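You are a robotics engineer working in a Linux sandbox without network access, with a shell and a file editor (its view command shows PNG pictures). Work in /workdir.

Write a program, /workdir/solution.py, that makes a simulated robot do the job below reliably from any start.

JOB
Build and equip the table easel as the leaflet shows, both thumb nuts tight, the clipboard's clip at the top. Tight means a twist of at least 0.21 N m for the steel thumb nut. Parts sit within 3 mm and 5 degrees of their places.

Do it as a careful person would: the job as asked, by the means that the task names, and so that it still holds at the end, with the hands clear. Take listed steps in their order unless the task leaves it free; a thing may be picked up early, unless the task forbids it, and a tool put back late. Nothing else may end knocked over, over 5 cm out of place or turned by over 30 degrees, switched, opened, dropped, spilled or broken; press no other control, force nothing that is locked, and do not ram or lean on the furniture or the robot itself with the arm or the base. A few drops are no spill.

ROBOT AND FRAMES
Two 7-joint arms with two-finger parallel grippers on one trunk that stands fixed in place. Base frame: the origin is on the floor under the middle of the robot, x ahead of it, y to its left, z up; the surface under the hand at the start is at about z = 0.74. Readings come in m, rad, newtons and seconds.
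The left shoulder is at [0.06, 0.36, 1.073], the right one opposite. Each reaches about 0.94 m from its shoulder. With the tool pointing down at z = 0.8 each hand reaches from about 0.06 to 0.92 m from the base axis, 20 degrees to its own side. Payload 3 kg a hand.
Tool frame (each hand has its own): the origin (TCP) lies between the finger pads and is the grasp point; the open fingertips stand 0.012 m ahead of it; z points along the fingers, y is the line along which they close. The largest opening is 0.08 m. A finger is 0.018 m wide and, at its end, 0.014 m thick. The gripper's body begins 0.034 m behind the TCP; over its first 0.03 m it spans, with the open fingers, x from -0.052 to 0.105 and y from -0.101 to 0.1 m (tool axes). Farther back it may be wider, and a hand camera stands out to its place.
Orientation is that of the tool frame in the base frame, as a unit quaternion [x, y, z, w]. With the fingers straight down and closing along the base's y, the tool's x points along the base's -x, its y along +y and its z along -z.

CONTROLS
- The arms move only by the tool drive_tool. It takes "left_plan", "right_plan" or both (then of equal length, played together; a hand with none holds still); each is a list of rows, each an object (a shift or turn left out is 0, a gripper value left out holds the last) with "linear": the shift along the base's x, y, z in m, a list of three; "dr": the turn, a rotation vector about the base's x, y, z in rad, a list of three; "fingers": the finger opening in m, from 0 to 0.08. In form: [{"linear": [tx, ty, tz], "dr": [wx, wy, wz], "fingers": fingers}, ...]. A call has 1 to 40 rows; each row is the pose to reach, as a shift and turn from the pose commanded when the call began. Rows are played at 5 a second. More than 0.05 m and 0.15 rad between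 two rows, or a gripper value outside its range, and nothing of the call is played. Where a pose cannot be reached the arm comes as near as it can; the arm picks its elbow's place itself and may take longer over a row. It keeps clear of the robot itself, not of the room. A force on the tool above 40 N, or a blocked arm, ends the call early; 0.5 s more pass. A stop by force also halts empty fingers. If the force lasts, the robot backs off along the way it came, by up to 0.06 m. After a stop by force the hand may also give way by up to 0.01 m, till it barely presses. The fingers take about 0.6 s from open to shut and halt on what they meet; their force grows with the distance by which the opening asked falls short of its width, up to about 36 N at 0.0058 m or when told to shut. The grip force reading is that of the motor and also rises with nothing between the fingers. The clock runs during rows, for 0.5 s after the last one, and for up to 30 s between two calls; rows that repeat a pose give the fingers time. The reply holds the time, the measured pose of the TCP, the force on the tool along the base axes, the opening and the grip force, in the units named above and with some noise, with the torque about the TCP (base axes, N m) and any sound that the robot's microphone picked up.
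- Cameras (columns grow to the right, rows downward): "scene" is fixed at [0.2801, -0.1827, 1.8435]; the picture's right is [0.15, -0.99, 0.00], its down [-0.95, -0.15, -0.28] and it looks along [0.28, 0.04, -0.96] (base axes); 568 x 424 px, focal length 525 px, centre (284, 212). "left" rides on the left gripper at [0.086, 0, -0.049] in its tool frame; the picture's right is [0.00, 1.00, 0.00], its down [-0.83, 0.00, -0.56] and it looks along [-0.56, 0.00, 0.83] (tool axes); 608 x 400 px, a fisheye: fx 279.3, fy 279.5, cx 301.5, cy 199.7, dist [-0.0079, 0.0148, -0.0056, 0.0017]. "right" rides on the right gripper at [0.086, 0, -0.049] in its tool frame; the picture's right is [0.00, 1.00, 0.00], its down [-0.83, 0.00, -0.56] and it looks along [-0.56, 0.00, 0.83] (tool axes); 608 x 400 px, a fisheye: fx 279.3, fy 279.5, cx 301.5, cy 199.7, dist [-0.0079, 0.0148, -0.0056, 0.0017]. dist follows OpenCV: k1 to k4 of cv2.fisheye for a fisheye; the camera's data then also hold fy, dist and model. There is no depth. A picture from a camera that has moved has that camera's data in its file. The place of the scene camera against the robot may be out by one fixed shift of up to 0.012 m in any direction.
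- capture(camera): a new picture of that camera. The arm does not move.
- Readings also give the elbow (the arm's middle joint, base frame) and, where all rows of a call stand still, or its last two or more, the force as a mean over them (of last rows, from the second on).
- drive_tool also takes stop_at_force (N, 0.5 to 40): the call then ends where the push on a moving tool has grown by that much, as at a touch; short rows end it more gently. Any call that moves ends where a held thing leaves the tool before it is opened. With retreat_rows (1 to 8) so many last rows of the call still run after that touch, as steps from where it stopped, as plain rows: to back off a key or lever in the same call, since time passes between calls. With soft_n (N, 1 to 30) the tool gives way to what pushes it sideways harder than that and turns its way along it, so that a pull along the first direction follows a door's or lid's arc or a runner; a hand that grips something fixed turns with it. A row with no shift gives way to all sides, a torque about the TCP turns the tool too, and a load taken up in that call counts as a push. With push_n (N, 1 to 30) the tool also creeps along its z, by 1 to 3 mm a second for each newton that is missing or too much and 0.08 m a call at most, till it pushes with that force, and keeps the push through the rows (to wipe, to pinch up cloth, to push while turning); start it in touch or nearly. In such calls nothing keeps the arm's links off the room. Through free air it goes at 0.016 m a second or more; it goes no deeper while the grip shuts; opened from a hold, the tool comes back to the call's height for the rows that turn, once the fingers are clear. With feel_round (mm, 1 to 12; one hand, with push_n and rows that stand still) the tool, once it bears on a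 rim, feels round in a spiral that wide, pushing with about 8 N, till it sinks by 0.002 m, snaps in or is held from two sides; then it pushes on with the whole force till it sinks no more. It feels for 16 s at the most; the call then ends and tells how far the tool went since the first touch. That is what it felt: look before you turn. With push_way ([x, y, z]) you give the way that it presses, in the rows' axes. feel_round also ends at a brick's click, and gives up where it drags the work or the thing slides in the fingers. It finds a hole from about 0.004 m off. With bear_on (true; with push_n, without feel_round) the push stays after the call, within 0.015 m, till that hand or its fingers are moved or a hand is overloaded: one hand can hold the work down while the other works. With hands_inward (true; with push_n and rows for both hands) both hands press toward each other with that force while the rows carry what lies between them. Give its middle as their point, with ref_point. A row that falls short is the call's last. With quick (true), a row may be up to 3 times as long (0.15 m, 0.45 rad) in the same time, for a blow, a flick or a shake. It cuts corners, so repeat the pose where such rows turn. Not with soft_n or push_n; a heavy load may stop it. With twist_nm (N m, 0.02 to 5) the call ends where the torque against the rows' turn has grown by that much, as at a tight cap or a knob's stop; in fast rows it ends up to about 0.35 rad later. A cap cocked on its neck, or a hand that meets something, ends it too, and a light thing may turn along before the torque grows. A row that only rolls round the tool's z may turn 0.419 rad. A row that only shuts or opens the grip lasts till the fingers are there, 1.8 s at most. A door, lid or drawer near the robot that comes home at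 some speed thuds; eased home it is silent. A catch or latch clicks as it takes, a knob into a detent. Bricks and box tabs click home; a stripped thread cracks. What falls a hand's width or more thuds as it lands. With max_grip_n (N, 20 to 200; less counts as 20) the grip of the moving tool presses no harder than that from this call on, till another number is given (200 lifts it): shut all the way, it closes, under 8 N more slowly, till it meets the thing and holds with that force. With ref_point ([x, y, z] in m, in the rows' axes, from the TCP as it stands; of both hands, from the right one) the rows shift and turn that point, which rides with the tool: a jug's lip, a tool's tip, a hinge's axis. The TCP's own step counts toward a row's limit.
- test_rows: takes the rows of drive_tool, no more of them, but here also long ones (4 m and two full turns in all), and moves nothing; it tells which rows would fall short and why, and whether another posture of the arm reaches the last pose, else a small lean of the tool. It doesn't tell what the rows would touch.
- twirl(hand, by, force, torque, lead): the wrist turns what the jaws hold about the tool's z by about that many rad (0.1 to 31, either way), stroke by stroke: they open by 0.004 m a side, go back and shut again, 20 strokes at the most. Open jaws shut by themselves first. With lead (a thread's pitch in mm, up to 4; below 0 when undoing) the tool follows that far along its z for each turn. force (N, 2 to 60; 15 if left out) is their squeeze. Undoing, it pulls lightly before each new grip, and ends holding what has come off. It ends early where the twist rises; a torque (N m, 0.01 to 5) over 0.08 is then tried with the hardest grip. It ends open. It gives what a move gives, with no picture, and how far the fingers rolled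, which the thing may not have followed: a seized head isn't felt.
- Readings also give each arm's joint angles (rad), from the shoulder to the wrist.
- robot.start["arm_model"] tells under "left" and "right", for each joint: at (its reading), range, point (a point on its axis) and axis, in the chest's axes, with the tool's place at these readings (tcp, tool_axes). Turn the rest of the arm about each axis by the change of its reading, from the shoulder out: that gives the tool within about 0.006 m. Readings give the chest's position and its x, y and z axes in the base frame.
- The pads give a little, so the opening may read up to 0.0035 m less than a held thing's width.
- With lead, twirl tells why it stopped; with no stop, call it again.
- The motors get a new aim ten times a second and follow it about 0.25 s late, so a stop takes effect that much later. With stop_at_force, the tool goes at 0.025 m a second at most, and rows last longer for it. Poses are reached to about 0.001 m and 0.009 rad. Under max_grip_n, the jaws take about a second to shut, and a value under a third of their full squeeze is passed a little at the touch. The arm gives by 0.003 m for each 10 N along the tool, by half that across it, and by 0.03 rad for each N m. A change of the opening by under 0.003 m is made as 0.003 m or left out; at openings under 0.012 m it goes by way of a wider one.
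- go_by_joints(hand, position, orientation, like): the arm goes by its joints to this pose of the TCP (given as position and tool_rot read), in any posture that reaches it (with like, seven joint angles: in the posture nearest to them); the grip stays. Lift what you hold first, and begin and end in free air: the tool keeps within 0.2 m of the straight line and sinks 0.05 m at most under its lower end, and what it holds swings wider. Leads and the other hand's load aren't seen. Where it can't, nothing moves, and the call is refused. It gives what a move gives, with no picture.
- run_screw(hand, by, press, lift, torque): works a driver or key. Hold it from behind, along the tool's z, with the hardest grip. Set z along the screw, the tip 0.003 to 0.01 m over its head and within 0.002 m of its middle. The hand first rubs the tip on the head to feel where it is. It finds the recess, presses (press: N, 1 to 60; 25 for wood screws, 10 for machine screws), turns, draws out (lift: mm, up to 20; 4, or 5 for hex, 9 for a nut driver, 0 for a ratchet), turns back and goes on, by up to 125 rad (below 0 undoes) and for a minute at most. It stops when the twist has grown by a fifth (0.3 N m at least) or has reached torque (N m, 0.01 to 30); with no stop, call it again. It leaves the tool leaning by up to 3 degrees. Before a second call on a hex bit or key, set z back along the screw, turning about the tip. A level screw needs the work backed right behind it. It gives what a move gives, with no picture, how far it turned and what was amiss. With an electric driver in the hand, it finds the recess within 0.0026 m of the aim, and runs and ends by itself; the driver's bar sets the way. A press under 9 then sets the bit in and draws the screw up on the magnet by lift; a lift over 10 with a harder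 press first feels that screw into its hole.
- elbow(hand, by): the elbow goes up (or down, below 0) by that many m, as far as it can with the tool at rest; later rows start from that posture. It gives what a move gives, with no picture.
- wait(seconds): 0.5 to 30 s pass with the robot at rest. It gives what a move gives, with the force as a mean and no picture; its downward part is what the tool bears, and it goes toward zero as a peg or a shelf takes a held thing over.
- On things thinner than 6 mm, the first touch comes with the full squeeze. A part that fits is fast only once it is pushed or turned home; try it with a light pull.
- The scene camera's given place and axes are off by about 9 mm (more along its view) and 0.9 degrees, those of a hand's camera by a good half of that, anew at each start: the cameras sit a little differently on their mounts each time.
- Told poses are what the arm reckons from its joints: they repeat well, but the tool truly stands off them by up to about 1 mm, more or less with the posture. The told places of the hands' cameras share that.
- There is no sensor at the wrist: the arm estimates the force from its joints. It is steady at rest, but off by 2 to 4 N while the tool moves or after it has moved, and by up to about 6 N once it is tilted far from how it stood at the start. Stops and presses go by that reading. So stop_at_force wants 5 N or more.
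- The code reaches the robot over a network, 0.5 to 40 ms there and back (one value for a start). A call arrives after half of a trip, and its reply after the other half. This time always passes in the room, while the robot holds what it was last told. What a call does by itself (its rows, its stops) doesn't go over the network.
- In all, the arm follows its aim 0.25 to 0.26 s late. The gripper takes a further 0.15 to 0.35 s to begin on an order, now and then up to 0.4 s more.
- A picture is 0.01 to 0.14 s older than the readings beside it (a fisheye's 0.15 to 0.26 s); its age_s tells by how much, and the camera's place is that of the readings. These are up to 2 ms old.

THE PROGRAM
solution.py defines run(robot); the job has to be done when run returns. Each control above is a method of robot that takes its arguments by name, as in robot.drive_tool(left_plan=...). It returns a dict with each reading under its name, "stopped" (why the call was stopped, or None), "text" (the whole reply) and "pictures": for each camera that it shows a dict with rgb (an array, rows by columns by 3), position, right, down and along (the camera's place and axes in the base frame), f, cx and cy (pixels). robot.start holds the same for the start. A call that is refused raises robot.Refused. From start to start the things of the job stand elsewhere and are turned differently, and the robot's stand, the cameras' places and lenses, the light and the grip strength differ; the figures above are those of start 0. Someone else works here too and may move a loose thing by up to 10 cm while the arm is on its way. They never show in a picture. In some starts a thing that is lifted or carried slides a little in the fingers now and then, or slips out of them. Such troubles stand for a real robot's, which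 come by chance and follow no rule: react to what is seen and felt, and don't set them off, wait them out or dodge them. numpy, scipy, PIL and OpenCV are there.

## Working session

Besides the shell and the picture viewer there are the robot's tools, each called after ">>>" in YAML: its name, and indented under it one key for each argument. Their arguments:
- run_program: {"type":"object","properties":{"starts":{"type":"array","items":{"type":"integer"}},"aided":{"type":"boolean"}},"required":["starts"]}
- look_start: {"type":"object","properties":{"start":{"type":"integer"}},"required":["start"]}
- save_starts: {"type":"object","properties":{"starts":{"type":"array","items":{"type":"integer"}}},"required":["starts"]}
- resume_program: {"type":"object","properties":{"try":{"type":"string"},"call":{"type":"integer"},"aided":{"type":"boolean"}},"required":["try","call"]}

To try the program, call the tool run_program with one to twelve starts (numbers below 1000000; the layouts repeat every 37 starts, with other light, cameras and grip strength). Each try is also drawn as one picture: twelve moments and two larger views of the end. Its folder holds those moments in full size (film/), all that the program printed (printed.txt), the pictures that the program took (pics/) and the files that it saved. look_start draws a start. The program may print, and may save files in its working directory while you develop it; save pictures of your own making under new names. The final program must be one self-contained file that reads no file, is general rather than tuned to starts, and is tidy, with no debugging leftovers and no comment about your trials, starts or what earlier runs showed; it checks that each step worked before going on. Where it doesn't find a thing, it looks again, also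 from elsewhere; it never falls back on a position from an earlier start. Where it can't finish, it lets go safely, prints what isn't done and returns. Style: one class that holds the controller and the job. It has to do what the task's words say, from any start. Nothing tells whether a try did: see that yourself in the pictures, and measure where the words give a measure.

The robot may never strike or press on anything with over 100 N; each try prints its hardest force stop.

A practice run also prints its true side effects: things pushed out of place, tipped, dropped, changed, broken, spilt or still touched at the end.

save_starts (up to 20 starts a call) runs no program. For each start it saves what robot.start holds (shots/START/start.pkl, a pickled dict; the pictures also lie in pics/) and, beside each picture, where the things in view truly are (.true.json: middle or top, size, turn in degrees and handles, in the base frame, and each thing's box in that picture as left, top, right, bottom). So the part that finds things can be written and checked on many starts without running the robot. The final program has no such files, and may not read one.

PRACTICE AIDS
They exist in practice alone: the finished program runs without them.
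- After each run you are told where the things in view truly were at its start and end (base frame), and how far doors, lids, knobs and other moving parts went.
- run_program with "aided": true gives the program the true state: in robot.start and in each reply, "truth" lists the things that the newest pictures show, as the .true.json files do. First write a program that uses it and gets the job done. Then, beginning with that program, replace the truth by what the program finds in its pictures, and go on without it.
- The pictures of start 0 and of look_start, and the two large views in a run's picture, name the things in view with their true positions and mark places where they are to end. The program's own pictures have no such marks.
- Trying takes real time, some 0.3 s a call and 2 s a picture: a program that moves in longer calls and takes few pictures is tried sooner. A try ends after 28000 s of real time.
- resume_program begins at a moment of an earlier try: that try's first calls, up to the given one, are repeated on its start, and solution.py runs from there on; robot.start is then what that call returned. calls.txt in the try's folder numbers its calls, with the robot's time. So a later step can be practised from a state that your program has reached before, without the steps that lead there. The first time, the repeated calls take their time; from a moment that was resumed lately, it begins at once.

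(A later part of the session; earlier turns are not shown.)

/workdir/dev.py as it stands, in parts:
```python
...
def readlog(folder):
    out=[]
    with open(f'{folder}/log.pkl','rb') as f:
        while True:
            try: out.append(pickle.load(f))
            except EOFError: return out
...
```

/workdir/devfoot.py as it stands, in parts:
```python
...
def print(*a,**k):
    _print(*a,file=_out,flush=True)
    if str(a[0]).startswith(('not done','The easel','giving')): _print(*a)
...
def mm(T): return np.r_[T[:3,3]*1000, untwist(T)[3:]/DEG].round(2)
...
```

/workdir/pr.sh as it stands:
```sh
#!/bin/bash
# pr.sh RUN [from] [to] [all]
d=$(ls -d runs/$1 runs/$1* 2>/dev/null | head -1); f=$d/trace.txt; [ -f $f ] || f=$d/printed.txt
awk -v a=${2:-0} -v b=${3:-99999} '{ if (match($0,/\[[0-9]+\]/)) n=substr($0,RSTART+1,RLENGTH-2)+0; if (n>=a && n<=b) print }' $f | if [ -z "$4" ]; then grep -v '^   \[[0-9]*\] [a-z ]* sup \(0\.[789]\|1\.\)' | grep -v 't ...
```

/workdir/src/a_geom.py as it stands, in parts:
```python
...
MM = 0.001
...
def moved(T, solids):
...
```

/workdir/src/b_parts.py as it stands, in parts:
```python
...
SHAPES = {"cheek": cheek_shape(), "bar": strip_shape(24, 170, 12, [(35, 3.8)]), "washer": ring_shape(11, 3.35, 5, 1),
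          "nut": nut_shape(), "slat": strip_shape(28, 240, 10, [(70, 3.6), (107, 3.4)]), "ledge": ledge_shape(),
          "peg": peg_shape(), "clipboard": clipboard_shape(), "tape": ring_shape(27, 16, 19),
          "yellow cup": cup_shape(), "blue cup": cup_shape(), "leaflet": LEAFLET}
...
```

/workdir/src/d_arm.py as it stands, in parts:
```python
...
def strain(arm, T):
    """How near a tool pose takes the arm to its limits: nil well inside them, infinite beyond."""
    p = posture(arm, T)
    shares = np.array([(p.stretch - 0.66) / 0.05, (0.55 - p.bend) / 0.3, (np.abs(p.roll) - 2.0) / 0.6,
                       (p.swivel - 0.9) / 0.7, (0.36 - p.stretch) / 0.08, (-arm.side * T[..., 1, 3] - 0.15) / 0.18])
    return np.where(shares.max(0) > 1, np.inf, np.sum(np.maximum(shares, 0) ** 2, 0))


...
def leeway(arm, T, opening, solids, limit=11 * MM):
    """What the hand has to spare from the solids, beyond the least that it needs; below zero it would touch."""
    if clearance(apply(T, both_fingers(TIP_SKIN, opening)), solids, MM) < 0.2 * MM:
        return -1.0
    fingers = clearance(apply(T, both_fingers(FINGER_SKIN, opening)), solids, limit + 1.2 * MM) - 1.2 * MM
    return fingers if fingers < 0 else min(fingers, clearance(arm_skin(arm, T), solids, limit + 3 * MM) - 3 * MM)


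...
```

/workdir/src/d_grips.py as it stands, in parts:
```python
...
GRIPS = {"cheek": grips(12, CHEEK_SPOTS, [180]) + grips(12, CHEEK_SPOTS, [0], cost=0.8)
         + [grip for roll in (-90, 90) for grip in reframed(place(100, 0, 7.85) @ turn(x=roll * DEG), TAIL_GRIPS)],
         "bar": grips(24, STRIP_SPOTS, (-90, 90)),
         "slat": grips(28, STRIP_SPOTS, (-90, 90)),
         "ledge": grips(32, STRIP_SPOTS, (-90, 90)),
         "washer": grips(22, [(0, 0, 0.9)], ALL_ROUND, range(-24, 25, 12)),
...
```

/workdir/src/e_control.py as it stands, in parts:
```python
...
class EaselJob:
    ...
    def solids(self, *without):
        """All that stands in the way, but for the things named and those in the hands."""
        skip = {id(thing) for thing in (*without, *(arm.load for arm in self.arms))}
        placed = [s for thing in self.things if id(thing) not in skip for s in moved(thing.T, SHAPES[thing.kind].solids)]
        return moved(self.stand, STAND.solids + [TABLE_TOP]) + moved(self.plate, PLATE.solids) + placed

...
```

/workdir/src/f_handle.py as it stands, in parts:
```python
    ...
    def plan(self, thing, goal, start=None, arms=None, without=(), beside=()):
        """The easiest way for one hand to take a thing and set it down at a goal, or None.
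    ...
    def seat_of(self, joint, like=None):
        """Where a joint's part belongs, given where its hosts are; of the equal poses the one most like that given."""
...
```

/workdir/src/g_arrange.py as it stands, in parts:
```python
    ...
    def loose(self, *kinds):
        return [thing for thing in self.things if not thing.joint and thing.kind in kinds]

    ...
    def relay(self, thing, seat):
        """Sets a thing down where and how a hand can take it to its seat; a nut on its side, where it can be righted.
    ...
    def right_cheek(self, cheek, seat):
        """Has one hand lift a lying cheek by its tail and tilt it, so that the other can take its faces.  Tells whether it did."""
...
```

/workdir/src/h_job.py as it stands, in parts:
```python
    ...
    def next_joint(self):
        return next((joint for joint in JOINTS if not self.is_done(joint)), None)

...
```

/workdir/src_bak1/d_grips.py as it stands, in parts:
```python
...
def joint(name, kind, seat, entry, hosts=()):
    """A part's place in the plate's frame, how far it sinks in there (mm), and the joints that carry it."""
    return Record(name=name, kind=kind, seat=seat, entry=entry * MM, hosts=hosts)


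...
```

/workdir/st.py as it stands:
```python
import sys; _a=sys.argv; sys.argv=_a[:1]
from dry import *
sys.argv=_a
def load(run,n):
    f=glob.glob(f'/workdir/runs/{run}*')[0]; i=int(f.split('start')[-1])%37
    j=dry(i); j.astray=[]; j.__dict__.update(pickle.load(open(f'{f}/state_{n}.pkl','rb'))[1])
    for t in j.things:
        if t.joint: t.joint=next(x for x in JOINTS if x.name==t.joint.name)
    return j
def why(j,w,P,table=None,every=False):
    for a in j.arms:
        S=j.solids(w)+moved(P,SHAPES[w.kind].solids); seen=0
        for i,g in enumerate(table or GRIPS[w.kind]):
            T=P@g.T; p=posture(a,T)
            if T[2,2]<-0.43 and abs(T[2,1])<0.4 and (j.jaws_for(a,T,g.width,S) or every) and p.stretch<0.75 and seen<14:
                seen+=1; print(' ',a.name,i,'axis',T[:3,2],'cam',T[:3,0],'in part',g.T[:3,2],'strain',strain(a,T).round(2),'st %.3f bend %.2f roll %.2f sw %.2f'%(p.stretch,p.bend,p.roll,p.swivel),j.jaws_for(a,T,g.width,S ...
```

```bash
cd /workdir; cat dry.py | head -80; cat > q2.py <<'E'
from st import *
j=load('034_start10',486)
for a in j.arms: a.aimed=a.tool
t=j.loose('slat')[0]; jt=j.next_joint(); seat=j.seat_of(jt)
print(jt.name, mm(inv(j.plate)@t.T), mm(inv(j.stand)@j.plate), mm(j.stand))
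print('seat-seat',bool(j.plan(t,seat,seat)),'grip',bool(j.plan(t,t.T)),'direct',bool(j.plan(t,seat)))
for a in j.arms:
    S=j.solids(t)+moved(t.T,SHAPES['slat'].solids)
    for i,g in enumerate(GRIPS['slat']):
        T=t.T@g.T
        if np.isfinite(strain(a,T)) and abs(g.T[1,2])<0.05: print(a.name,mm(g.T)[:3],strain(a,T).round(2),round(1000*leeway(a,T,g.width+4*MM,S),1))
print([(x.joint.name if x.joint else x.kind,mm(inv(j.plate)@x.T)[:3]) for x in j.things if x.kind=='slat'])
E
python q2.py
```

```text
import sys,traceback
from fake import *
VERB='-v' in sys.argv
class Dry(EaselJob):
    def drive(s,arm,poses,fingers=None,**o):
        arm.joints=np.zeros(7)
        arm.parked=False
        for A,B in zip([arm.tool]+poses,poses):
            if norm((A-B)[:3,3])>0.0501 or norm(untwist(A@inv(B))[3:])>0.1501: s.log.append(f'BIGROW {sys._getframe(1).f_code.co_name} {mm(inv(A)@B)}')
        st=max(posture(arm,T).stretch for T in poses)
        if st>0.714: s.log.append(f'REACH {st:.3f} {sys._getframe(2).f_code.co_name}')
        s.t+=len(poses)*0.2+0.6; arm.aimed=arm.tool=poses[-1]
        if fingers is not None: arm.opening=fingers or s.expect
        if arm.load: arm.load.T=arm.tool@arm.load.in_hand
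    def grasp(s,plan): s.expect=plan.grip.width; s.log.append(f'{plan.thing.kind[:4]}:{plan.arm.name[0]}') if VERB else 0; r=super().grasp(plan); s.expect=0; return r
    def check_place(s,thing,arm): s.lay(thing,thing.T)
    def look(s,arm): return Record(T=arm.tool@arm.mount,tool=arm.tool)
    def measure_easel(s,*a): s.set_plate(s.plate)
    def persist(s,a,b,c=2): super().persist(a,b,c+2)
    def measure_load(s,*a,**k): pass
    def measure_thing(s,*a,**k): return True
    def ease_in(s,joint,arm,seat): s.go(arm,s.aim(arm,seat)); return True
    def find_missing(s):
        for t in s.lost: s.things.append(t); s.lay(t,s.rest)
        s.lost=[]
    def inspect(s): s.checked=True
    def trace(s,tag,*a):
        if tag in('shelve',): s.log.append(f'shelve {a[0]} {a[1][0]} {a[2][:3].round().astype(int)}'+(f' tilt {a[2][3:].round()}' if norm(a[2][3:5])>5 else '')); s.rest=a[4]
        if tag=='handover': s.log.append(f'handover {a}')
        if tag=='drag': s.log.append(f'drag {a[0]} {a[1][0]} {(a[2][:2]*1000).round()}')
        if tag=='handle': s.log.append(f'by {a[0][0]} {a[1][:3].round().astype(int)} {a[2]}')
        if tag=='DONE' and s.mounted(a[0]): pickle.dump({k:v for k,v in s.__dict__.items() if k!='robot'},open(f'/workdir/v/dry_{s.i}.pkl','wb'))
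        if tag=='way': s.log.append(f'PLATE {a[1][[0,1,5]]}')
        if tag=='stroke' and (a[1]<16 or VERB): s.log.append(f'stroke {a[0][0]} {a[1]}')
        if tag=='DONE' and VERB: print(f'  {a[0]} t={s.t:.0f} cpu={time.process_time()-s.c0:.0f}',s.log); s.log.clear()
def dry(i,resume=False):
    j=fake(i); j.__class__=Dry; j.log=[]; j.t=0; j.ready=True; j.expect=0; j.robot.Refused=KeyError; j.i=i
    if resume:
        j.__dict__.update(pickle.load(open(f'/workdir/v/dry_{i}.pkl','rb')))
        for t in j.things:
            if t.joint: t.joint=next(x for x in JOINTS if x.name==t.joint.name)
    j.c0=time.process_time(); return j
for i in map(int,[a for a in sys.argv[1:] if a.isdigit()]):
    j=dry(i,'-r' in sys.argv)
    print(i,mm(j.plate)[:2],flush=True)
    try: j.run()
    except Exception: traceback.print_exc()
    print(f'   t={j.t:.0f} cpu={time.process_time()-j.c0:.0f}','; '.join(j.log),flush=True)
top slat [  4.8  54.4  63.9  -0.6 -20.1   3.7] [-0.5  0.1  0.1  0.1 -0.   0.3] [ 625.5 -127.3  764.1    0.     0.    -0. ]
seat-seat True grip False direct False
left [ 0.   0.  10.3] 0.07 -1000.0
left [  0.  -20.   10.3] 0.02 -5.5
left [ 0.  20.  10.3] 0.14 -1000.0
left [  0.  -40.   10.3] 0.0 -5.4
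left [ 0.  40.  10.3] 0.24 -5.6
left [ 0.   0.  13.3] 0.07 -1000.0
left [  0.  -20.   13.3] 0.02 -1000.0
left [ 0.  20.  13.3] 0.14 -1000.0
left [  0.  -40.   13.3] 0.0 -1000.0
left [ 0.  40.  13.3] 0.23 -1000.0
right [ 0.   0.  10.3] 0.97 -1000.0
right [ 0.  20.  10.3] 0.83 -1000.0
right [ 0.  40.  10.3] 0.69 -5.6
right [ 0.   0.  13.3] 0.95 -1000.0
right [ 0.  20.  13.3] 0.81 -1000.0
right [ 0.  40.  13.3] 0.68 -1000.0
[('middle slat', array([-24.1,  -0.2,  53.4])), ('slat', array([ 4.8, 54.4, 63.9]))]
```

```bash
cd /workdir; python slips.py 2>/dev/null | sed 's/runs.//; s/heard.*//; s/nearest row.*from end/from end/; s/end row.*//' | paste - - | cut -c1-170 | sed 's/  */ /g'
```

```text
012_start26 9 ? row 19 of 35 since grip 7.0 dist 198 end [662. -61. 888.] 	014_start26 8 ? row 12 of 26 since grip 7.1 dist 158 end [ 654. -101. 821.] 
021_start4 14 ? row 13 of 21 since grip 9.1 dist 224 end [588. -84. 829.] 	026_start9 273 nut row 4 of 40 since grip 9.2 dist 48 end [529. -81. 811.] 
 lands [512. -84. 757.] tilt 0 from end 17 	026_start9 289 nut row 23 of 39 since grip 11.7 dist 197 end [689. -55. 853.] 
 lands [674. -57. 773.] tilt 0 from end 15 	026_start9 561 slat row 7 of 28 since grip 7.4 dist 116 end [699. 137. 866.] 
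 lands [704. 155. 767.] tilt 2 from end 19 	027_start38 688 peg row 9 of 30 since grip 9.8 dist 66 end [ 638. -161. 835.] 
 lands [ 632. -165. 763.] tilt 0 from end 7 	028_start52 428 bar row 4 of 31 since grip 6.6 dist 57 end [669. 56. 794.] 
 lands [662. 75. 765.] tilt 0 from end 20 	028_start94 142 bar row 6 of 7 since grip 1.4 dist 18 end [596. 150. 786.] 
 lands [596. 150. 765.] tilt 0 from end 0 	028_start94 199 washer row 23 of 27 since grip 8.4 dist 174 end [593. 52. 783.] 
 lands [604. 58. 751.] tilt 0 from end 13 	031_start39 217 nut row 6 of 18 since grip 4.9 dist 80 end [681. 66. 834.] 
 lands [660. 86. 762.] tilt 90 from end 29 	031_start42 62 cheek row 34 of 40 since grip 13.7 dist 178 end [ 628. -214. 859.] 
 lands [ 678. -311. 770.] tilt 90 from end 109 	031_start88 181 nut row 7 of 19 since grip 5.0 dist 61 end [ 666. -188. 800.] 
 lands [ 650. -198. 757.] tilt 0 from end 19 	031_start88 730 peg row 13 of 40 since grip 9.1 dist 120 end [ 696. -295. 824.] 
 lands [ 694. -295. 756.] tilt 90 from end 2 	032_start42 9 cheek row 38 of 40 since grip 15.0 dist 264 end [ 647. -130. 860.] 
 lands [ 520. -385. 802.] tilt 0 from end 285 	034_start18 89 cheek row 6 of 40 since grip 9.4 dist 56 end [ 774. -207. 798.] 
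 lands [ 709. -190. 771.] tilt 90 from end 68 	034_start18 105 cheek row 11 of 40 since grip 10.1 dist 100 end [ 712. -171. 798.] 
 lands [ 665. -116. 771.] tilt 90 from end 72 	034_start18 648 cheek row 6 of 7 since grip 1.5 dist 18 end [816. 189. 792.] 
 lands [785. -58. 802.] tilt 0 from end 249 	034_start18 662 slat row 6 of 7 since grip 1.5 dist 18 end [816. 191. 792.] 
 lands [816. 153. 764.] tilt 0 from end 38 	034_start18 858 slat row 6 of 40 since grip 8.4 dist 87 end [641. 79. 822.] 
 lands [ 748. -129. 823.] tilt 20 from end 234 	034_start22 180 bar row 3 of 3 since grip 6.0 dist 34 end [701. 128. 795.] 
 lands [702. 130. 765.] tilt 0 from end 2 	034_start22 242 nut row 4 of 22 since grip 4.9 dist 42 end [ 647. -184. 824.] 
 lands [ 638. -189. 773.] tilt 0 from end 11 	034_start23 661 clipboard row 7 of 13 since grip 4.8 dist 97 end [ 760. -532. 804.] 
 lands [ 743. -535. 775.] tilt 3 from end 17 	034_start26 252 nut row 7 of 40 since grip 7.8 dist 82 end [ 533. -134. 817.] 
 lands [ 518. -136. 757.] tilt 0 from end 16 	
```

```bash
cd /workdir; ./pr.sh 034_start11 200 275 | cut -c1-150 | head -40; echo; ./pr.sh 034_start27 105 200 | cut -c1-150 | head -30;  echo; ./pr.sh 034_start19 60 100 | cut -c1-150 | head -12; echo;  ./pr.sh 034_start12 128 150 all| cut -c1-150 | head -30; cat sv.py
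```

```text
== [202] t=415 cpu=84 clamp bar TRUE d=[ 0.5 -0.5 0.2] tilt 0 vs 0
 [213] INJECT drop washer share 0.32 at [ -0.27 197.02 17.76 -0.02 -0.25 2.74]
trouble: the washer slipped out of the fingers
 [216] recover
== [217] t=443 cpu=88 recovered
 [221] closer washer sup 0.62 n 28 d [ 0. 0. 0. 0. 0. -0.] 
 [221] closer washer sup 0.62 n 37 d [ 0. 0. 0. -0. -0. 0.] 
 [225] closer washer sup 0.06 n 4 d [ 0. -0. -0. -0. -0. 0.] 
 [228] closer washer sup 0.60 n 23 d [ 0. -0. -0. 0. -0. 0.] 
 [228] closer washer sup 0.67 n 8 d [ 0. 0. 0. 0. -0. -0.] 
 [236] closer washer sup 0.62 n 38 d [ 0. 0. 0. -0. -0. 0.] 
 [240] closer washer sup 0.09 n 4 d [ 0. 0. 0. -0. 0. -0.] 
 [242] closer washer sup 0.55 n 16 d [-0. -0. 0. 0. -0. -0.] 
 [242] closer washer sup 0.47 n 26 d [ 0. 0. -0. 0. -0. 0.] 
 [250] found washer [ 2.25 185.62 -4.21 -1.97 -86.7 -2.49] 0.89 62 TRUE d=[-0.8 -0.1 1. ] tilt 90 vs 87
== [250] t=536 cpu=115 found
== [264] t=562 cpu=118 left washer TRUE d=[ 0.3 -0.1 0.3] tilt 0 vs 0
 [264] way 17 [0. 0. 0. 0. 0. 0.]
 [264] handle left [-55. 70. 30.3 0. -0. -0. ] 0.095
 [270] easel sup 0.68 n 188 d [ 0.38 -0.43 0.31 -0.11 0.11 -0.23] 
 [270] plate [-78.64 -19.72 0.76 -0.07 -0.24 32.85] 0.0118 [-1.6 0.1 2.3] [ 0.03 -0.37 -0.16]
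 [272] plate [-64.55 -16.29 0.64 -0.24 -0.09 27.71] 0.0118 [-3.6 -0.1 2.2] [-0.11 -0.26 0.35]
 [274] plate [-53.44 -17.33 0.6 -0.19 -0.21 22.23] 0.0124 [-5.9 0.6 1.9] [-0.08 -0.35 0.47]

 [112] INJECT drop bar share 0.73 at [ 37.18 60.78 101.84 0.26 -0.04 -1.74]
trouble: the bar slipped out of the fingers
 [115] recover
== [116] t=249 cpu=43 recovered
 [120] closer bar sup 0.29 n 35 d [ 0. 0. -0. 0. -0. 0.] 
 [122] closer bar sup 0.26 n 32 d [-0. -0. 0. -0. 0. -0.] 
 [126] closer bar sup 0.53 n 53 d [ 0. -0. 0. -0. -0. -0.] 
 [128] closer bar sup 0.21 n 22 d [ 0. -0. 0. 0. -0. 0.] 
 [130] closer bar sup 0.46 n 82 d [-0. 0. 0. -0. 0. -0.] 
 [134] closer bar sup 0.26 n 22 d [ 0. 0. -0. 0. 0. -0.] 
 [151] closer bar sup 0.28 n 36 d [-0. -0. 0. 0. 0. -0.] 
 [189] closer bar sup 0.32 n 38 d [ 0. 0. 0. 0. 0. -0.] 
 [191] closer bar sup 0.54 n 65 d [ 0. 0. 0. 0. 0. -0.] 
 [194] closer bar sup 0.35 n 40 d [ 0. 0. -0. -0. -0. 0.] 
 [196] closer bar sup 0.49 n 47 d [ 0. -0. -0. 0. 0. -0.] 
giving up (dev): not found: bar

== [62] t=142 cpu=35 left cheek TRUE d=[ 0.7 0.6 -1.2] tilt 0 vs 0
 [70] INJECT drop cheek share 0.37 at [-100.38 -241.75 31.49 -0.29 -0.4 -56.73]
trouble: the cheek slipped out of the fingers
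 [73] recover
== [74] t=168 cpu=40 recovered
 [80] found cheek [-102.49 -232.38 6.37 -82.32 44.02 -43.88] 0.92 312 TRUE d=[ 0.2 1. -0.9] tilt 90 vs 90
== [80] t=180 cpu=44 found
trouble: the right cheek is out of reach wherever the plate stands
 [80] recover
== [81] t=184 cpu=47 recovered
trouble: the right cheek is out of reach wherever the plate stands
 [81] recover

 [128] washer sup 0.98 n 47 d [-0.02 -0.3 0.18 -0.05 -0.03 0. ] 
 [133] washer sup 1.00 n 38 d [ 0.52 -0.8 0.08 -0.02 0.1 -0. ] 
 [133] shelve washer left [-87.07 175.93 -16. 0. 0. 0. ] [ 0. 0. 13.2 0. 0. 15. ]
 [135] washer sup 1.00 n 30 d [-0.02 0.09 0.08 0.08 0.05 0. ] 
 [140] load sup 1.00 n 40 d [-0.8 -0.1 -0.06 -0.02 -0.12 0. ] 
 [142] load sup 0.94 n 37 d [ 0.01 0. 0.02 -0.06 -0.08 -0. ] 
 [145] drive_tool stopped: stopped in row 1 (left hand): the force on the tool passed its limit at 40 N (the readings are from after the 
 [147] washer sup 1.00 n 48 d [ 0.34 0.17 0.1 0.13 -0.06 0. ] 
 [150] washer sup 0.96 n 46 d [-1.79 -0.77 0.03 -0.09 0.05 -0. ] 
# usage: sv.py run_folder n1 n2 ... [s=scale] [c=cols] [z] (z = centre crop)
from dev import *
import sys
f=glob.glob(f'runs/{sys.argv[1]}*')[0]; opts=dict(a.split('=') for a in sys.argv[2:] if '=' in a); ns=[int(a) for a in sys.argv[2:] if a.isdigit()]
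caps=[r for n,kw,r in readlog(f) if n=='capture']; allv=sorted(int(x.split('_')[-1][:-4]) for x in glob.glob(f+'/view_*.pkl')); ims=[]
for n in ns:
    v=pickle.load(open(f'{f}/view_{n}.pkl','rb')); v.image=make_view(list(caps[allv.index(n)]['pictures'].values())[0]).image
    s=float(opts.get('s',1.25)); im=draw(v,[] if 'raw' in sys.argv else v.items,scale=s,gain=1.1)
    if 'z' in opts: z=int(opts['z']); cy=int(opts.get('y',200)); im=im[int(max(0,cy-z*0.75)*s):int((cy+z*0.75)*s),int((306-z)*s):int((306+z)*s)].copy()
    cv2.putText(im,str(n),(5,22),0,0.8,(0,255,255),2); ims.append(im)
tile(ims,int(opts.get('c',2)))
```

```bash
cd /workdir; ./pr.sh 034_start11 274 500 | cut -c1-120 | grep -v "\] plate\|easel sup" | head -40; python sv.py 034_start27 118 126 130 191 s=1; cp v/m1.png v/m2.png; python - <<'E'
from dev import *
L=readlog('runs/034_start12')
for n in range(142,148):
    nm,kw,r=L[n]
    if nm=='drive_tool': print(n,{k:v for k,v in kw.items() if 'plan' not in k},len(kw['left_plan']),kw['left_plan'][0],r['left_position'],r['left_wrist_force'],r['left_gripper_width'],r['stopped'])
E
```

```text
== [300] t=608 cpu=123 slid
 [300] way 16 [-80. -20. 0. 0. 0. 32.5]
 [300] handle left [10. 70. 54.3 0. -0. -0. ] 0.035
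== [321] t=637 cpu=126 slid
 [321] way 17 [0. 0. 0. 0. 0. 0.]
 [321] handle left [-55. 70. 30.3 0. -0. -0. ] 0.095
== [355] t=678 cpu=129 slid
 [355] way 17 [-80. -20. 0. 0. 0. 32.5]
 [355] handle left [10. 70. 54.3 0. -0. -0. ] 0.054
== [378] t=708 cpu=132 slid
 [378] way 17 [0. 0. 0. 0. 0. 0.]
 [378] handle left [-55. 70. 30.3 0. -0. -0. ] 0.095
== [414] t=751 cpu=136 slid
 [414] way 17 [-80. -20. 0. 0. 0. 32.5]
 [414] handle left [10. 70. 54.3 0. -0. -0. ] 0.095
== [437] t=783 cpu=139 slid
 [437] way 17 [0. 0. 0. 0. 0. 0.]
 [437] handle left [-55. 70. 30.3 0. -0. -0. ] 0.095
== [473] t=826 cpu=143 slid
 [473] way 16 [-80. -20. 0. 0. 0. 32.5]
 [473] handle left [10. 70. 54.3 0. -0. -0. ] 0.042
== [496] t=856 cpu=145 slid
giving up (dev): too long
== [496] t=856 cpu=145 stop
143 {} 3 {'linear': [-8.431012110388103e-05, 5.01260423186739e-05, -0.0037960690960064936], 'dr': [-0.0006465874844372942, 0.000878103505476402, 0.0010088714010911832]} [0.5868, 0.0998, 0.7692] [1.1, 0.9, -0.2] 0.0195 None
144 {'stop_at_force': 6} 8 {'linear': [-0.0003335070128230866, 0.0002433856037563631, -0.0014461042094597865], 'dr': [-0.0003215180270906083, -0.0006583925011422856, -0.0035803703934539745]} [0.5878, 0.0993, 0.7618] [1.4, 1.0, 1.1] 0.0195 None
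145 {} 3 {'linear': [0.0, 0.0, 0.0], 'dr': [-1.390073616481716e-19, -9.174423437321388e-20, -9.303747423852152e-18], 'fingers': 0.035500000000000004} [0.5878, 0.0997, 0.7617] [-0.2, -0.1, 0.0] 0.0357 stopped in row 1 (left hand): the force on the tool passed its limit at 40 N (the readings are from after the stop); the commanded pose is now the measured one
146 {} 6 {'linear': [0.0, 0.0, 0.011666666666666714], 'dr': [0.0, 0.0, 0.0]} [0.5882, 0.1001, 0.7966] [1.0, -0.2, -1.9] 0.0355 None
```

View /workdir/v/m2.png

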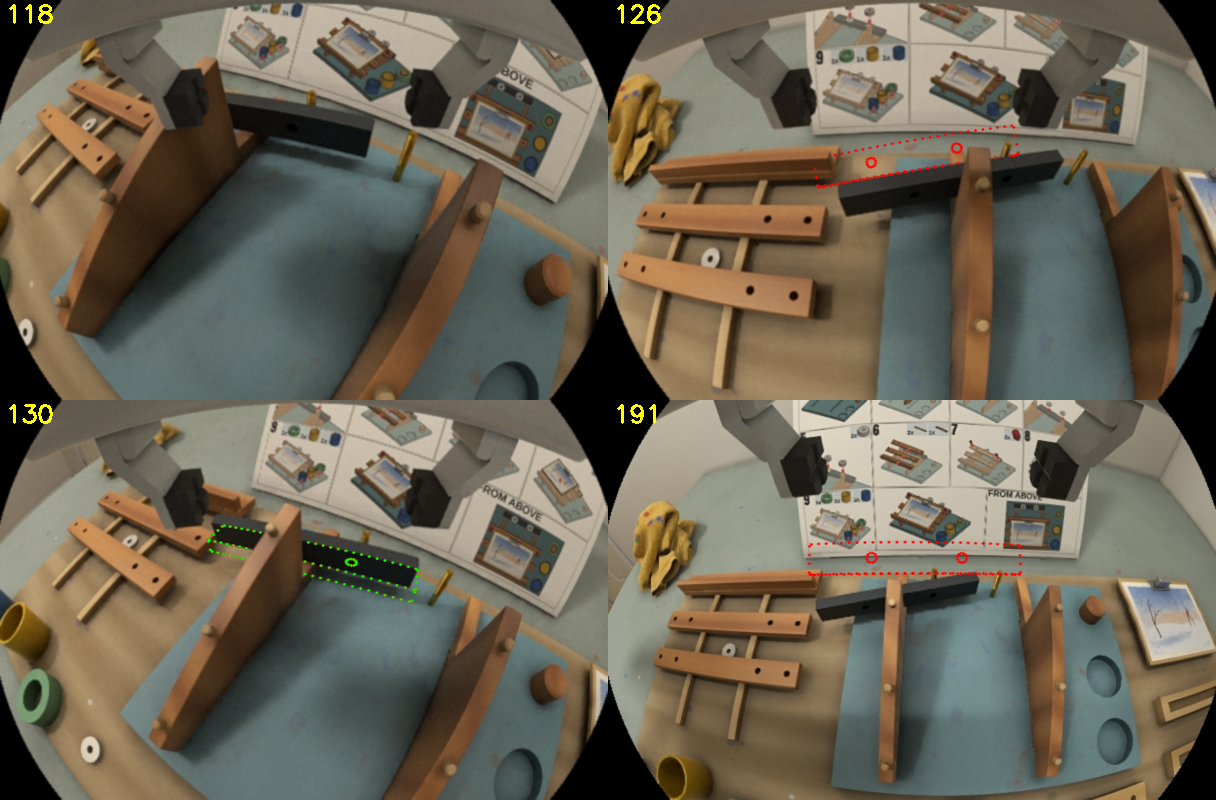

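```bash
cd /workdir; grep -h -i "hardest" runs/03*/printed.txt | cut -c1-150 | sort | uniq -c | sort -rn | head; cat runs/034_start12/printed.txt | tail -12 | cut -c1-250; grep -c "passed its limit" runs/0[23]*/trace.txt | grep -v ":0"; grep -h "passed its limit" runs/0[23]*/trace.txt | cut -c1-70
```

```text
    self.spot_parts(views)
    ~~~~~~~~~~~~~~~^^^^^^^
  File "solution.py", line 1353, in spot_parts
    self.adopt(kind, found, views)
    ~~~~~~~~~~^^^^^^^^^^^^^^^^^^^^
  File "solution.py", line 1323, in adopt
    self.trace("closer " + kind, closer[0], SHAPES[kind], found, found.T, self.solids())
    ~~~~~~~~~~^^^^^^^^^^^^^^^^^^^^^^^^^^^^^^^^^^^^^^^^^^^^^^^^^^^^^^^^^^^^^^^^^^^^^^^^^^
  File "solution.py", line 2366, in trace
    print(f'   [{view.n}] {tag:9s} sup {found.support:.2f} n {found.count:.0f} d',mm(inv(prior)@found.T),'doubt',six(found.doubt)[:3])
                                                                                                                     ^^^^^^^^^^^
AttributeError: 'types.SimpleNamespace' object has no attribute 'doubt'. Did you mean: 'count'?
runs/031_start88/trace.txt:1
runs/034_start12/trace.txt:1
   [136] drive_tool stopped: stopped in row 1 (right hand): the force 
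   [145] drive_tool stopped: stopped in row 1 (left hand): the force o
```

```bash
cd /workdir; python - <<'E'
from dev import *
for run,c in (('031_start88',136),('034_start12',145)):
    L=readlog('runs/'+run)
    for n in range(c-3,c+2):
        nm,kw,r=L[n]
        if nm=='drive_tool':
            s='left' if 'left_plan' in kw else 'right'
            print(n,{k:v for k,v in kw.items() if 'plan' not in k},len(kw[s+'_plan']),kw[s+'_plan'][0].get('fingers'),r[s+'_position'],r[s+'_wrist_force'],r[s+'_gripper_width'],r[s+'_finger_force'],r['time_s'])
    print(L[c][2]['text'][:700])
E
./pr.sh 031_start88 120 140 all; head -8 runs/034_start12/printed.txt | cut -c1-200
```

```text
134 {} 2 None [0.6541, -0.0742, 0.7892] [0.4, -0.6, -1.0] 0.038 0.0 297.9
135 {'stop_at_force': 8} 8 None [0.6543, -0.0738, 0.7617] [0.2, -1.5, 1.1] 0.038 0.2 300.1
136 {'max_grip_n': 36} 3 0.0 [0.6544, -0.074, 0.7616] [0.3, -1.8, 1.8] 0.03 0.0 301.0
137 {} 3 0.038 [0.6543, -0.074, 0.7617] [1.2, -1.4, -1.3] 0.038 0.0 302.3
time_s: 301.0
left_position: [0.6202, 0.5298, 0.98]
left_tool_rot: [-0.001, 1.0, -0.001, -0.002]
left_wrist_force: [-0.2, -0.7, 1.9]
left_mean force: [0.28, -0.18, 1.42]
left_moment: [-0.04, 0.12, -0.05]
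left_gripper_width: 0.0799
left_finger_force: 0.0
left_joint angles: [-0.497, 0.218, 0.211, 2.037, -0.058, 0.897, -0.253]
left_elbow: [0.198, 0.415, 1.364]
right_position: [0.6544, -0.074, 0.7616]
right_tool_rot: [0.966, -0.259, 0.001, 0.002]
right_wrist_force: [0.3, -1.8, 1.8]
right_mean force: [-0.42, -2.12, 3.42]
right_moment: [0.26, 0.1, 0.02]
right_gripper_width: 0.03
right_finger_force: 0.0
right_joint angles: [-0.084, 0.929, 0.592, 1.691, -0.721, 0.754, -1.749]
right_elbow: [0.3571, -
143 {} 3 None [0.5868, 0.0998, 0.7692] [1.1, 0.9, -0.2] 0.0195 38.0 301.1
144 {'stop_at_force': 6} 8 None [0.5878, 0.0993, 0.7618] [1.4, 1.0, 1.1] 0.0195 38.1 303.3
145 {} 3 0.035500000000000004 [0.5878, 0.0997, 0.7617] [-0.2, -0.1, 0.0] 0.0357 0.5 304.2
146 {} 6 None [0.5882, 0.1001, 0.7966] [1.0, -0.2, -1.9] 0.0355 0.1 305.9
time_s: 304.2
left_position: [0.5878, 0.0997, 0.7617]
left_tool_rot: [0.131, 0.991, 0.0, 0.0]
left_wrist_force: [-0.2, -0.1, 0.0]
left_mean force: [0.52, 1.82, 3.22]
left_moment: [-0.12, 0.24, 0.0]
left_gripper_width: 0.0357
left_finger_force: 0.5
left_joint angles: [0.3, 0.653, 0.147, 2.032, -0.197, 0.471, 0.33]
left_elbow: [0.3022, 0.273, 1.2739]
right_position: [0.6201, -0.5303, 0.9803]
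right_tool_rot: [-0.001, 1.0, 0.003, 0.001]
right_wrist_force: [0.4, 0.6, -0.1]
right_mean force: [0.35, 0.68, 0.01]
right_moment: [-0.03, 0.08, -0.07]
right_gripper_width: 0.0355
right_finger_force: 0.1
right_joint angles: [-0.157, 0.213, -0.145, 2.04, 0.045, 0.89, -0.328]
right_elbow: [0.203, -0.3948, 1.
 [122] load sup 0.93 n 175 d [-0.34 0.13 -0.08 0.13 0.05 0.11] 
 [124] easel sup 0.88 n 472 d [-0.5 0.58 0.57 0.02 -0.13 -0.14] 
 [124] load sup 0.92 n 173 d [ 0.07 -0.01 -0.41 0.1 0.02 0.11] 
 [124] error [ 0.48 0.07 2.51 0.14 0.14 -0.06]
 [125] after [ 0.16 -0.26 8.71 0.14 0.14 -0.06] [-0.3 -0.7 -0.9]
 [126] after [-0.02 -0.07 8.05 -0.08 -0.2 -0.09] [-1. -0.7 -0.9]
 [127] drive_tool stopped: stopped in row 2 (right hand): it sank and bears again, or is held from two sides
 [127] felt [-0.85 -0.27 -0.72 -0.07 -0.09 -0.2 ] e right tool went since the first touch: [-0.0006, -0.0002, -0.0086]
chest position: [-0.0002, -0.0001, 1.073]
chest axes: [[1.0, 0.0, 0.0], [0.0, 1.0, 0.0], [0.0, 0.0, 1.0]]
stopped in row 2 (right hand): it sank and bears again, or is held from two sides
 [128] easel sup 0.89 n 401 d [ 0.56 -0.28 0.02 -0.07 -0.03 -0.01] 
 [128] load sup 0.91 n 167 d [ 0.05 0.01 -0.46 -0.01 -0.44 -0.02] 
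 [128] seated [-1.78 -0.02 -0.28 -0.02 0.39 -0.17]
 [131] easel sup 0.89 n 477 d [ 0.16 0.01 -0.09 0.05 -0.01 0. ] 
 [131] cheek sup 0.88 n 193 d [-0.67 0.17 -0.12 0.12 0.06 -0.16] 
 [131] sits [-0.67 0.17 -0.12 0.12 0.06 -0.16]
== [131] t=292 cpu=67 right cheek TRUE d=[ 1.1 0.8 -0.9] tilt 0 vs 0
 [131] way 25 [-120. -10. 0. 0. 0. 60.]
 [131] shelve washer right [-73.57 -3.02 0.94 0.14 -0.2 -0.26] [ 0. 0. 13.2 0. 0. 150. ]
 [133] washer sup 1.00 n 48 d [-0.75 0.05 0.27 0.05 -0.09 -0. ] 
 [136] drive_tool stopped: stopped in row 1 (right hand): the force on the tool passed its limit at 40 N (the readings are from after the
trouble: the washer wasn't caught
 [138] recover
Traceback (most recent call last):
  File "solution.py", line 2425, in run
    Dev(robot).run()
    ~~~~~~~~~~~~~~^^
```

```bash
cd /workdir; cat > q3.py <<'E'
from st import *
j=load('034_start19',80)
for a in j.arms: a.aimed=a.tool
t=j.loose('cheek')[0]; jt=j.next_joint(); seat=j.seat_of(jt)
print(jt.name, mm(inv(j.plate)@t.T), mm(j.stand), t.seat is not None)
print('seat-seat',bool(j.plan(t,seat,seat)),'grip',bool(j.plan(t,t.T)),'direct',bool(j.plan(t,seat)))
a=j.arms[1]
S=j.solids(t)+moved(t.T,SHAPES['cheek'].solids)
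for i,g in enumerate(GRIPS['cheek']):
    T=t.T@g.T
    if T[2,2]<-0.97: print(a.name,mm(inv(j.stand)@T)[:3],strain(a,T).round(2),round(1000*leeway(a,T,g.width+4*MM,S),1),round(1000*leeway(a,T,g.width+4*MM,j.solids(t)),1))
t0=time.process_time(); print(j.right_cheek(t,seat),time.process_time()-t0); print(j.relay(t,seat),j.log)
E
python q3.py
```

```text
right cheek [-101.6 -232.8    6.2  -82.4   44.1  -43.8] [ 775.8 -126.8  764.     0.     0.     0.1] False
seat-seat True grip True direct False
right [ -40.5 -311.2   15.6] 0.0 0.8 4.1
right [ -40.5 -311.2   14.2] 0.0 0.8 4.2
right [ -40.5 -311.2   15.6] 0.0 0.8 5.1
right [ -40.5 -311.2   15.6] 0.0 0.8 5.1
right [ -40.5 -311.2   14.2] 0.0 0.8 4.2
right [ -40.5 -311.2   15.6] 0.0 0.8 4.1
right [ -34.9 -319.5   15.6] 0.0 0.8 5.1
right [ -34.9 -319.5   14.3] 0.0 0.8 5.1
right [ -34.9 -319.5   15.6] 0.0 0.8 5.1
right [ -34.9 -319.5   15.6] 0.0 0.8 5.1
right [ -34.9 -319.5   14.3] 0.0 0.8 5.1
right [ -34.9 -319.5   15.6] 0.0 0.8 5.1
right [ -40.5 -311.2   18.1] 0.0 0.8 6.6
right [ -40.5 -311.2   16.7] 0.0 0.8 6.6
right [ -40.5 -311.2   18.1] 0.0 0.8 7.6
right [ -40.5 -311.2   18.1] 0.0 0.8 7.6
right [ -40.5 -311.2   16.7] 0.0 0.8 6.6
right [ -40.5 -311.2   18.1] 0.0 0.8 6.6
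right [ -34.9 -319.5   18.1] 0.0 0.8 7.6
right [ -34.9 -319.5   16.8] 0.0 0.8 7.6
right [ -34.9 -319.5   18.1] 0.0 0.8 7.6
right [ -34.9 -319.5   18.1] 0.0 0.8 7.6
right [ -34.9 -319.5   16.8] 0.0 0.8 7.6
right [ -34.9 -319.5   18.1] 0.0 0.8 7.6
False 1.5082044589999999
False []
```

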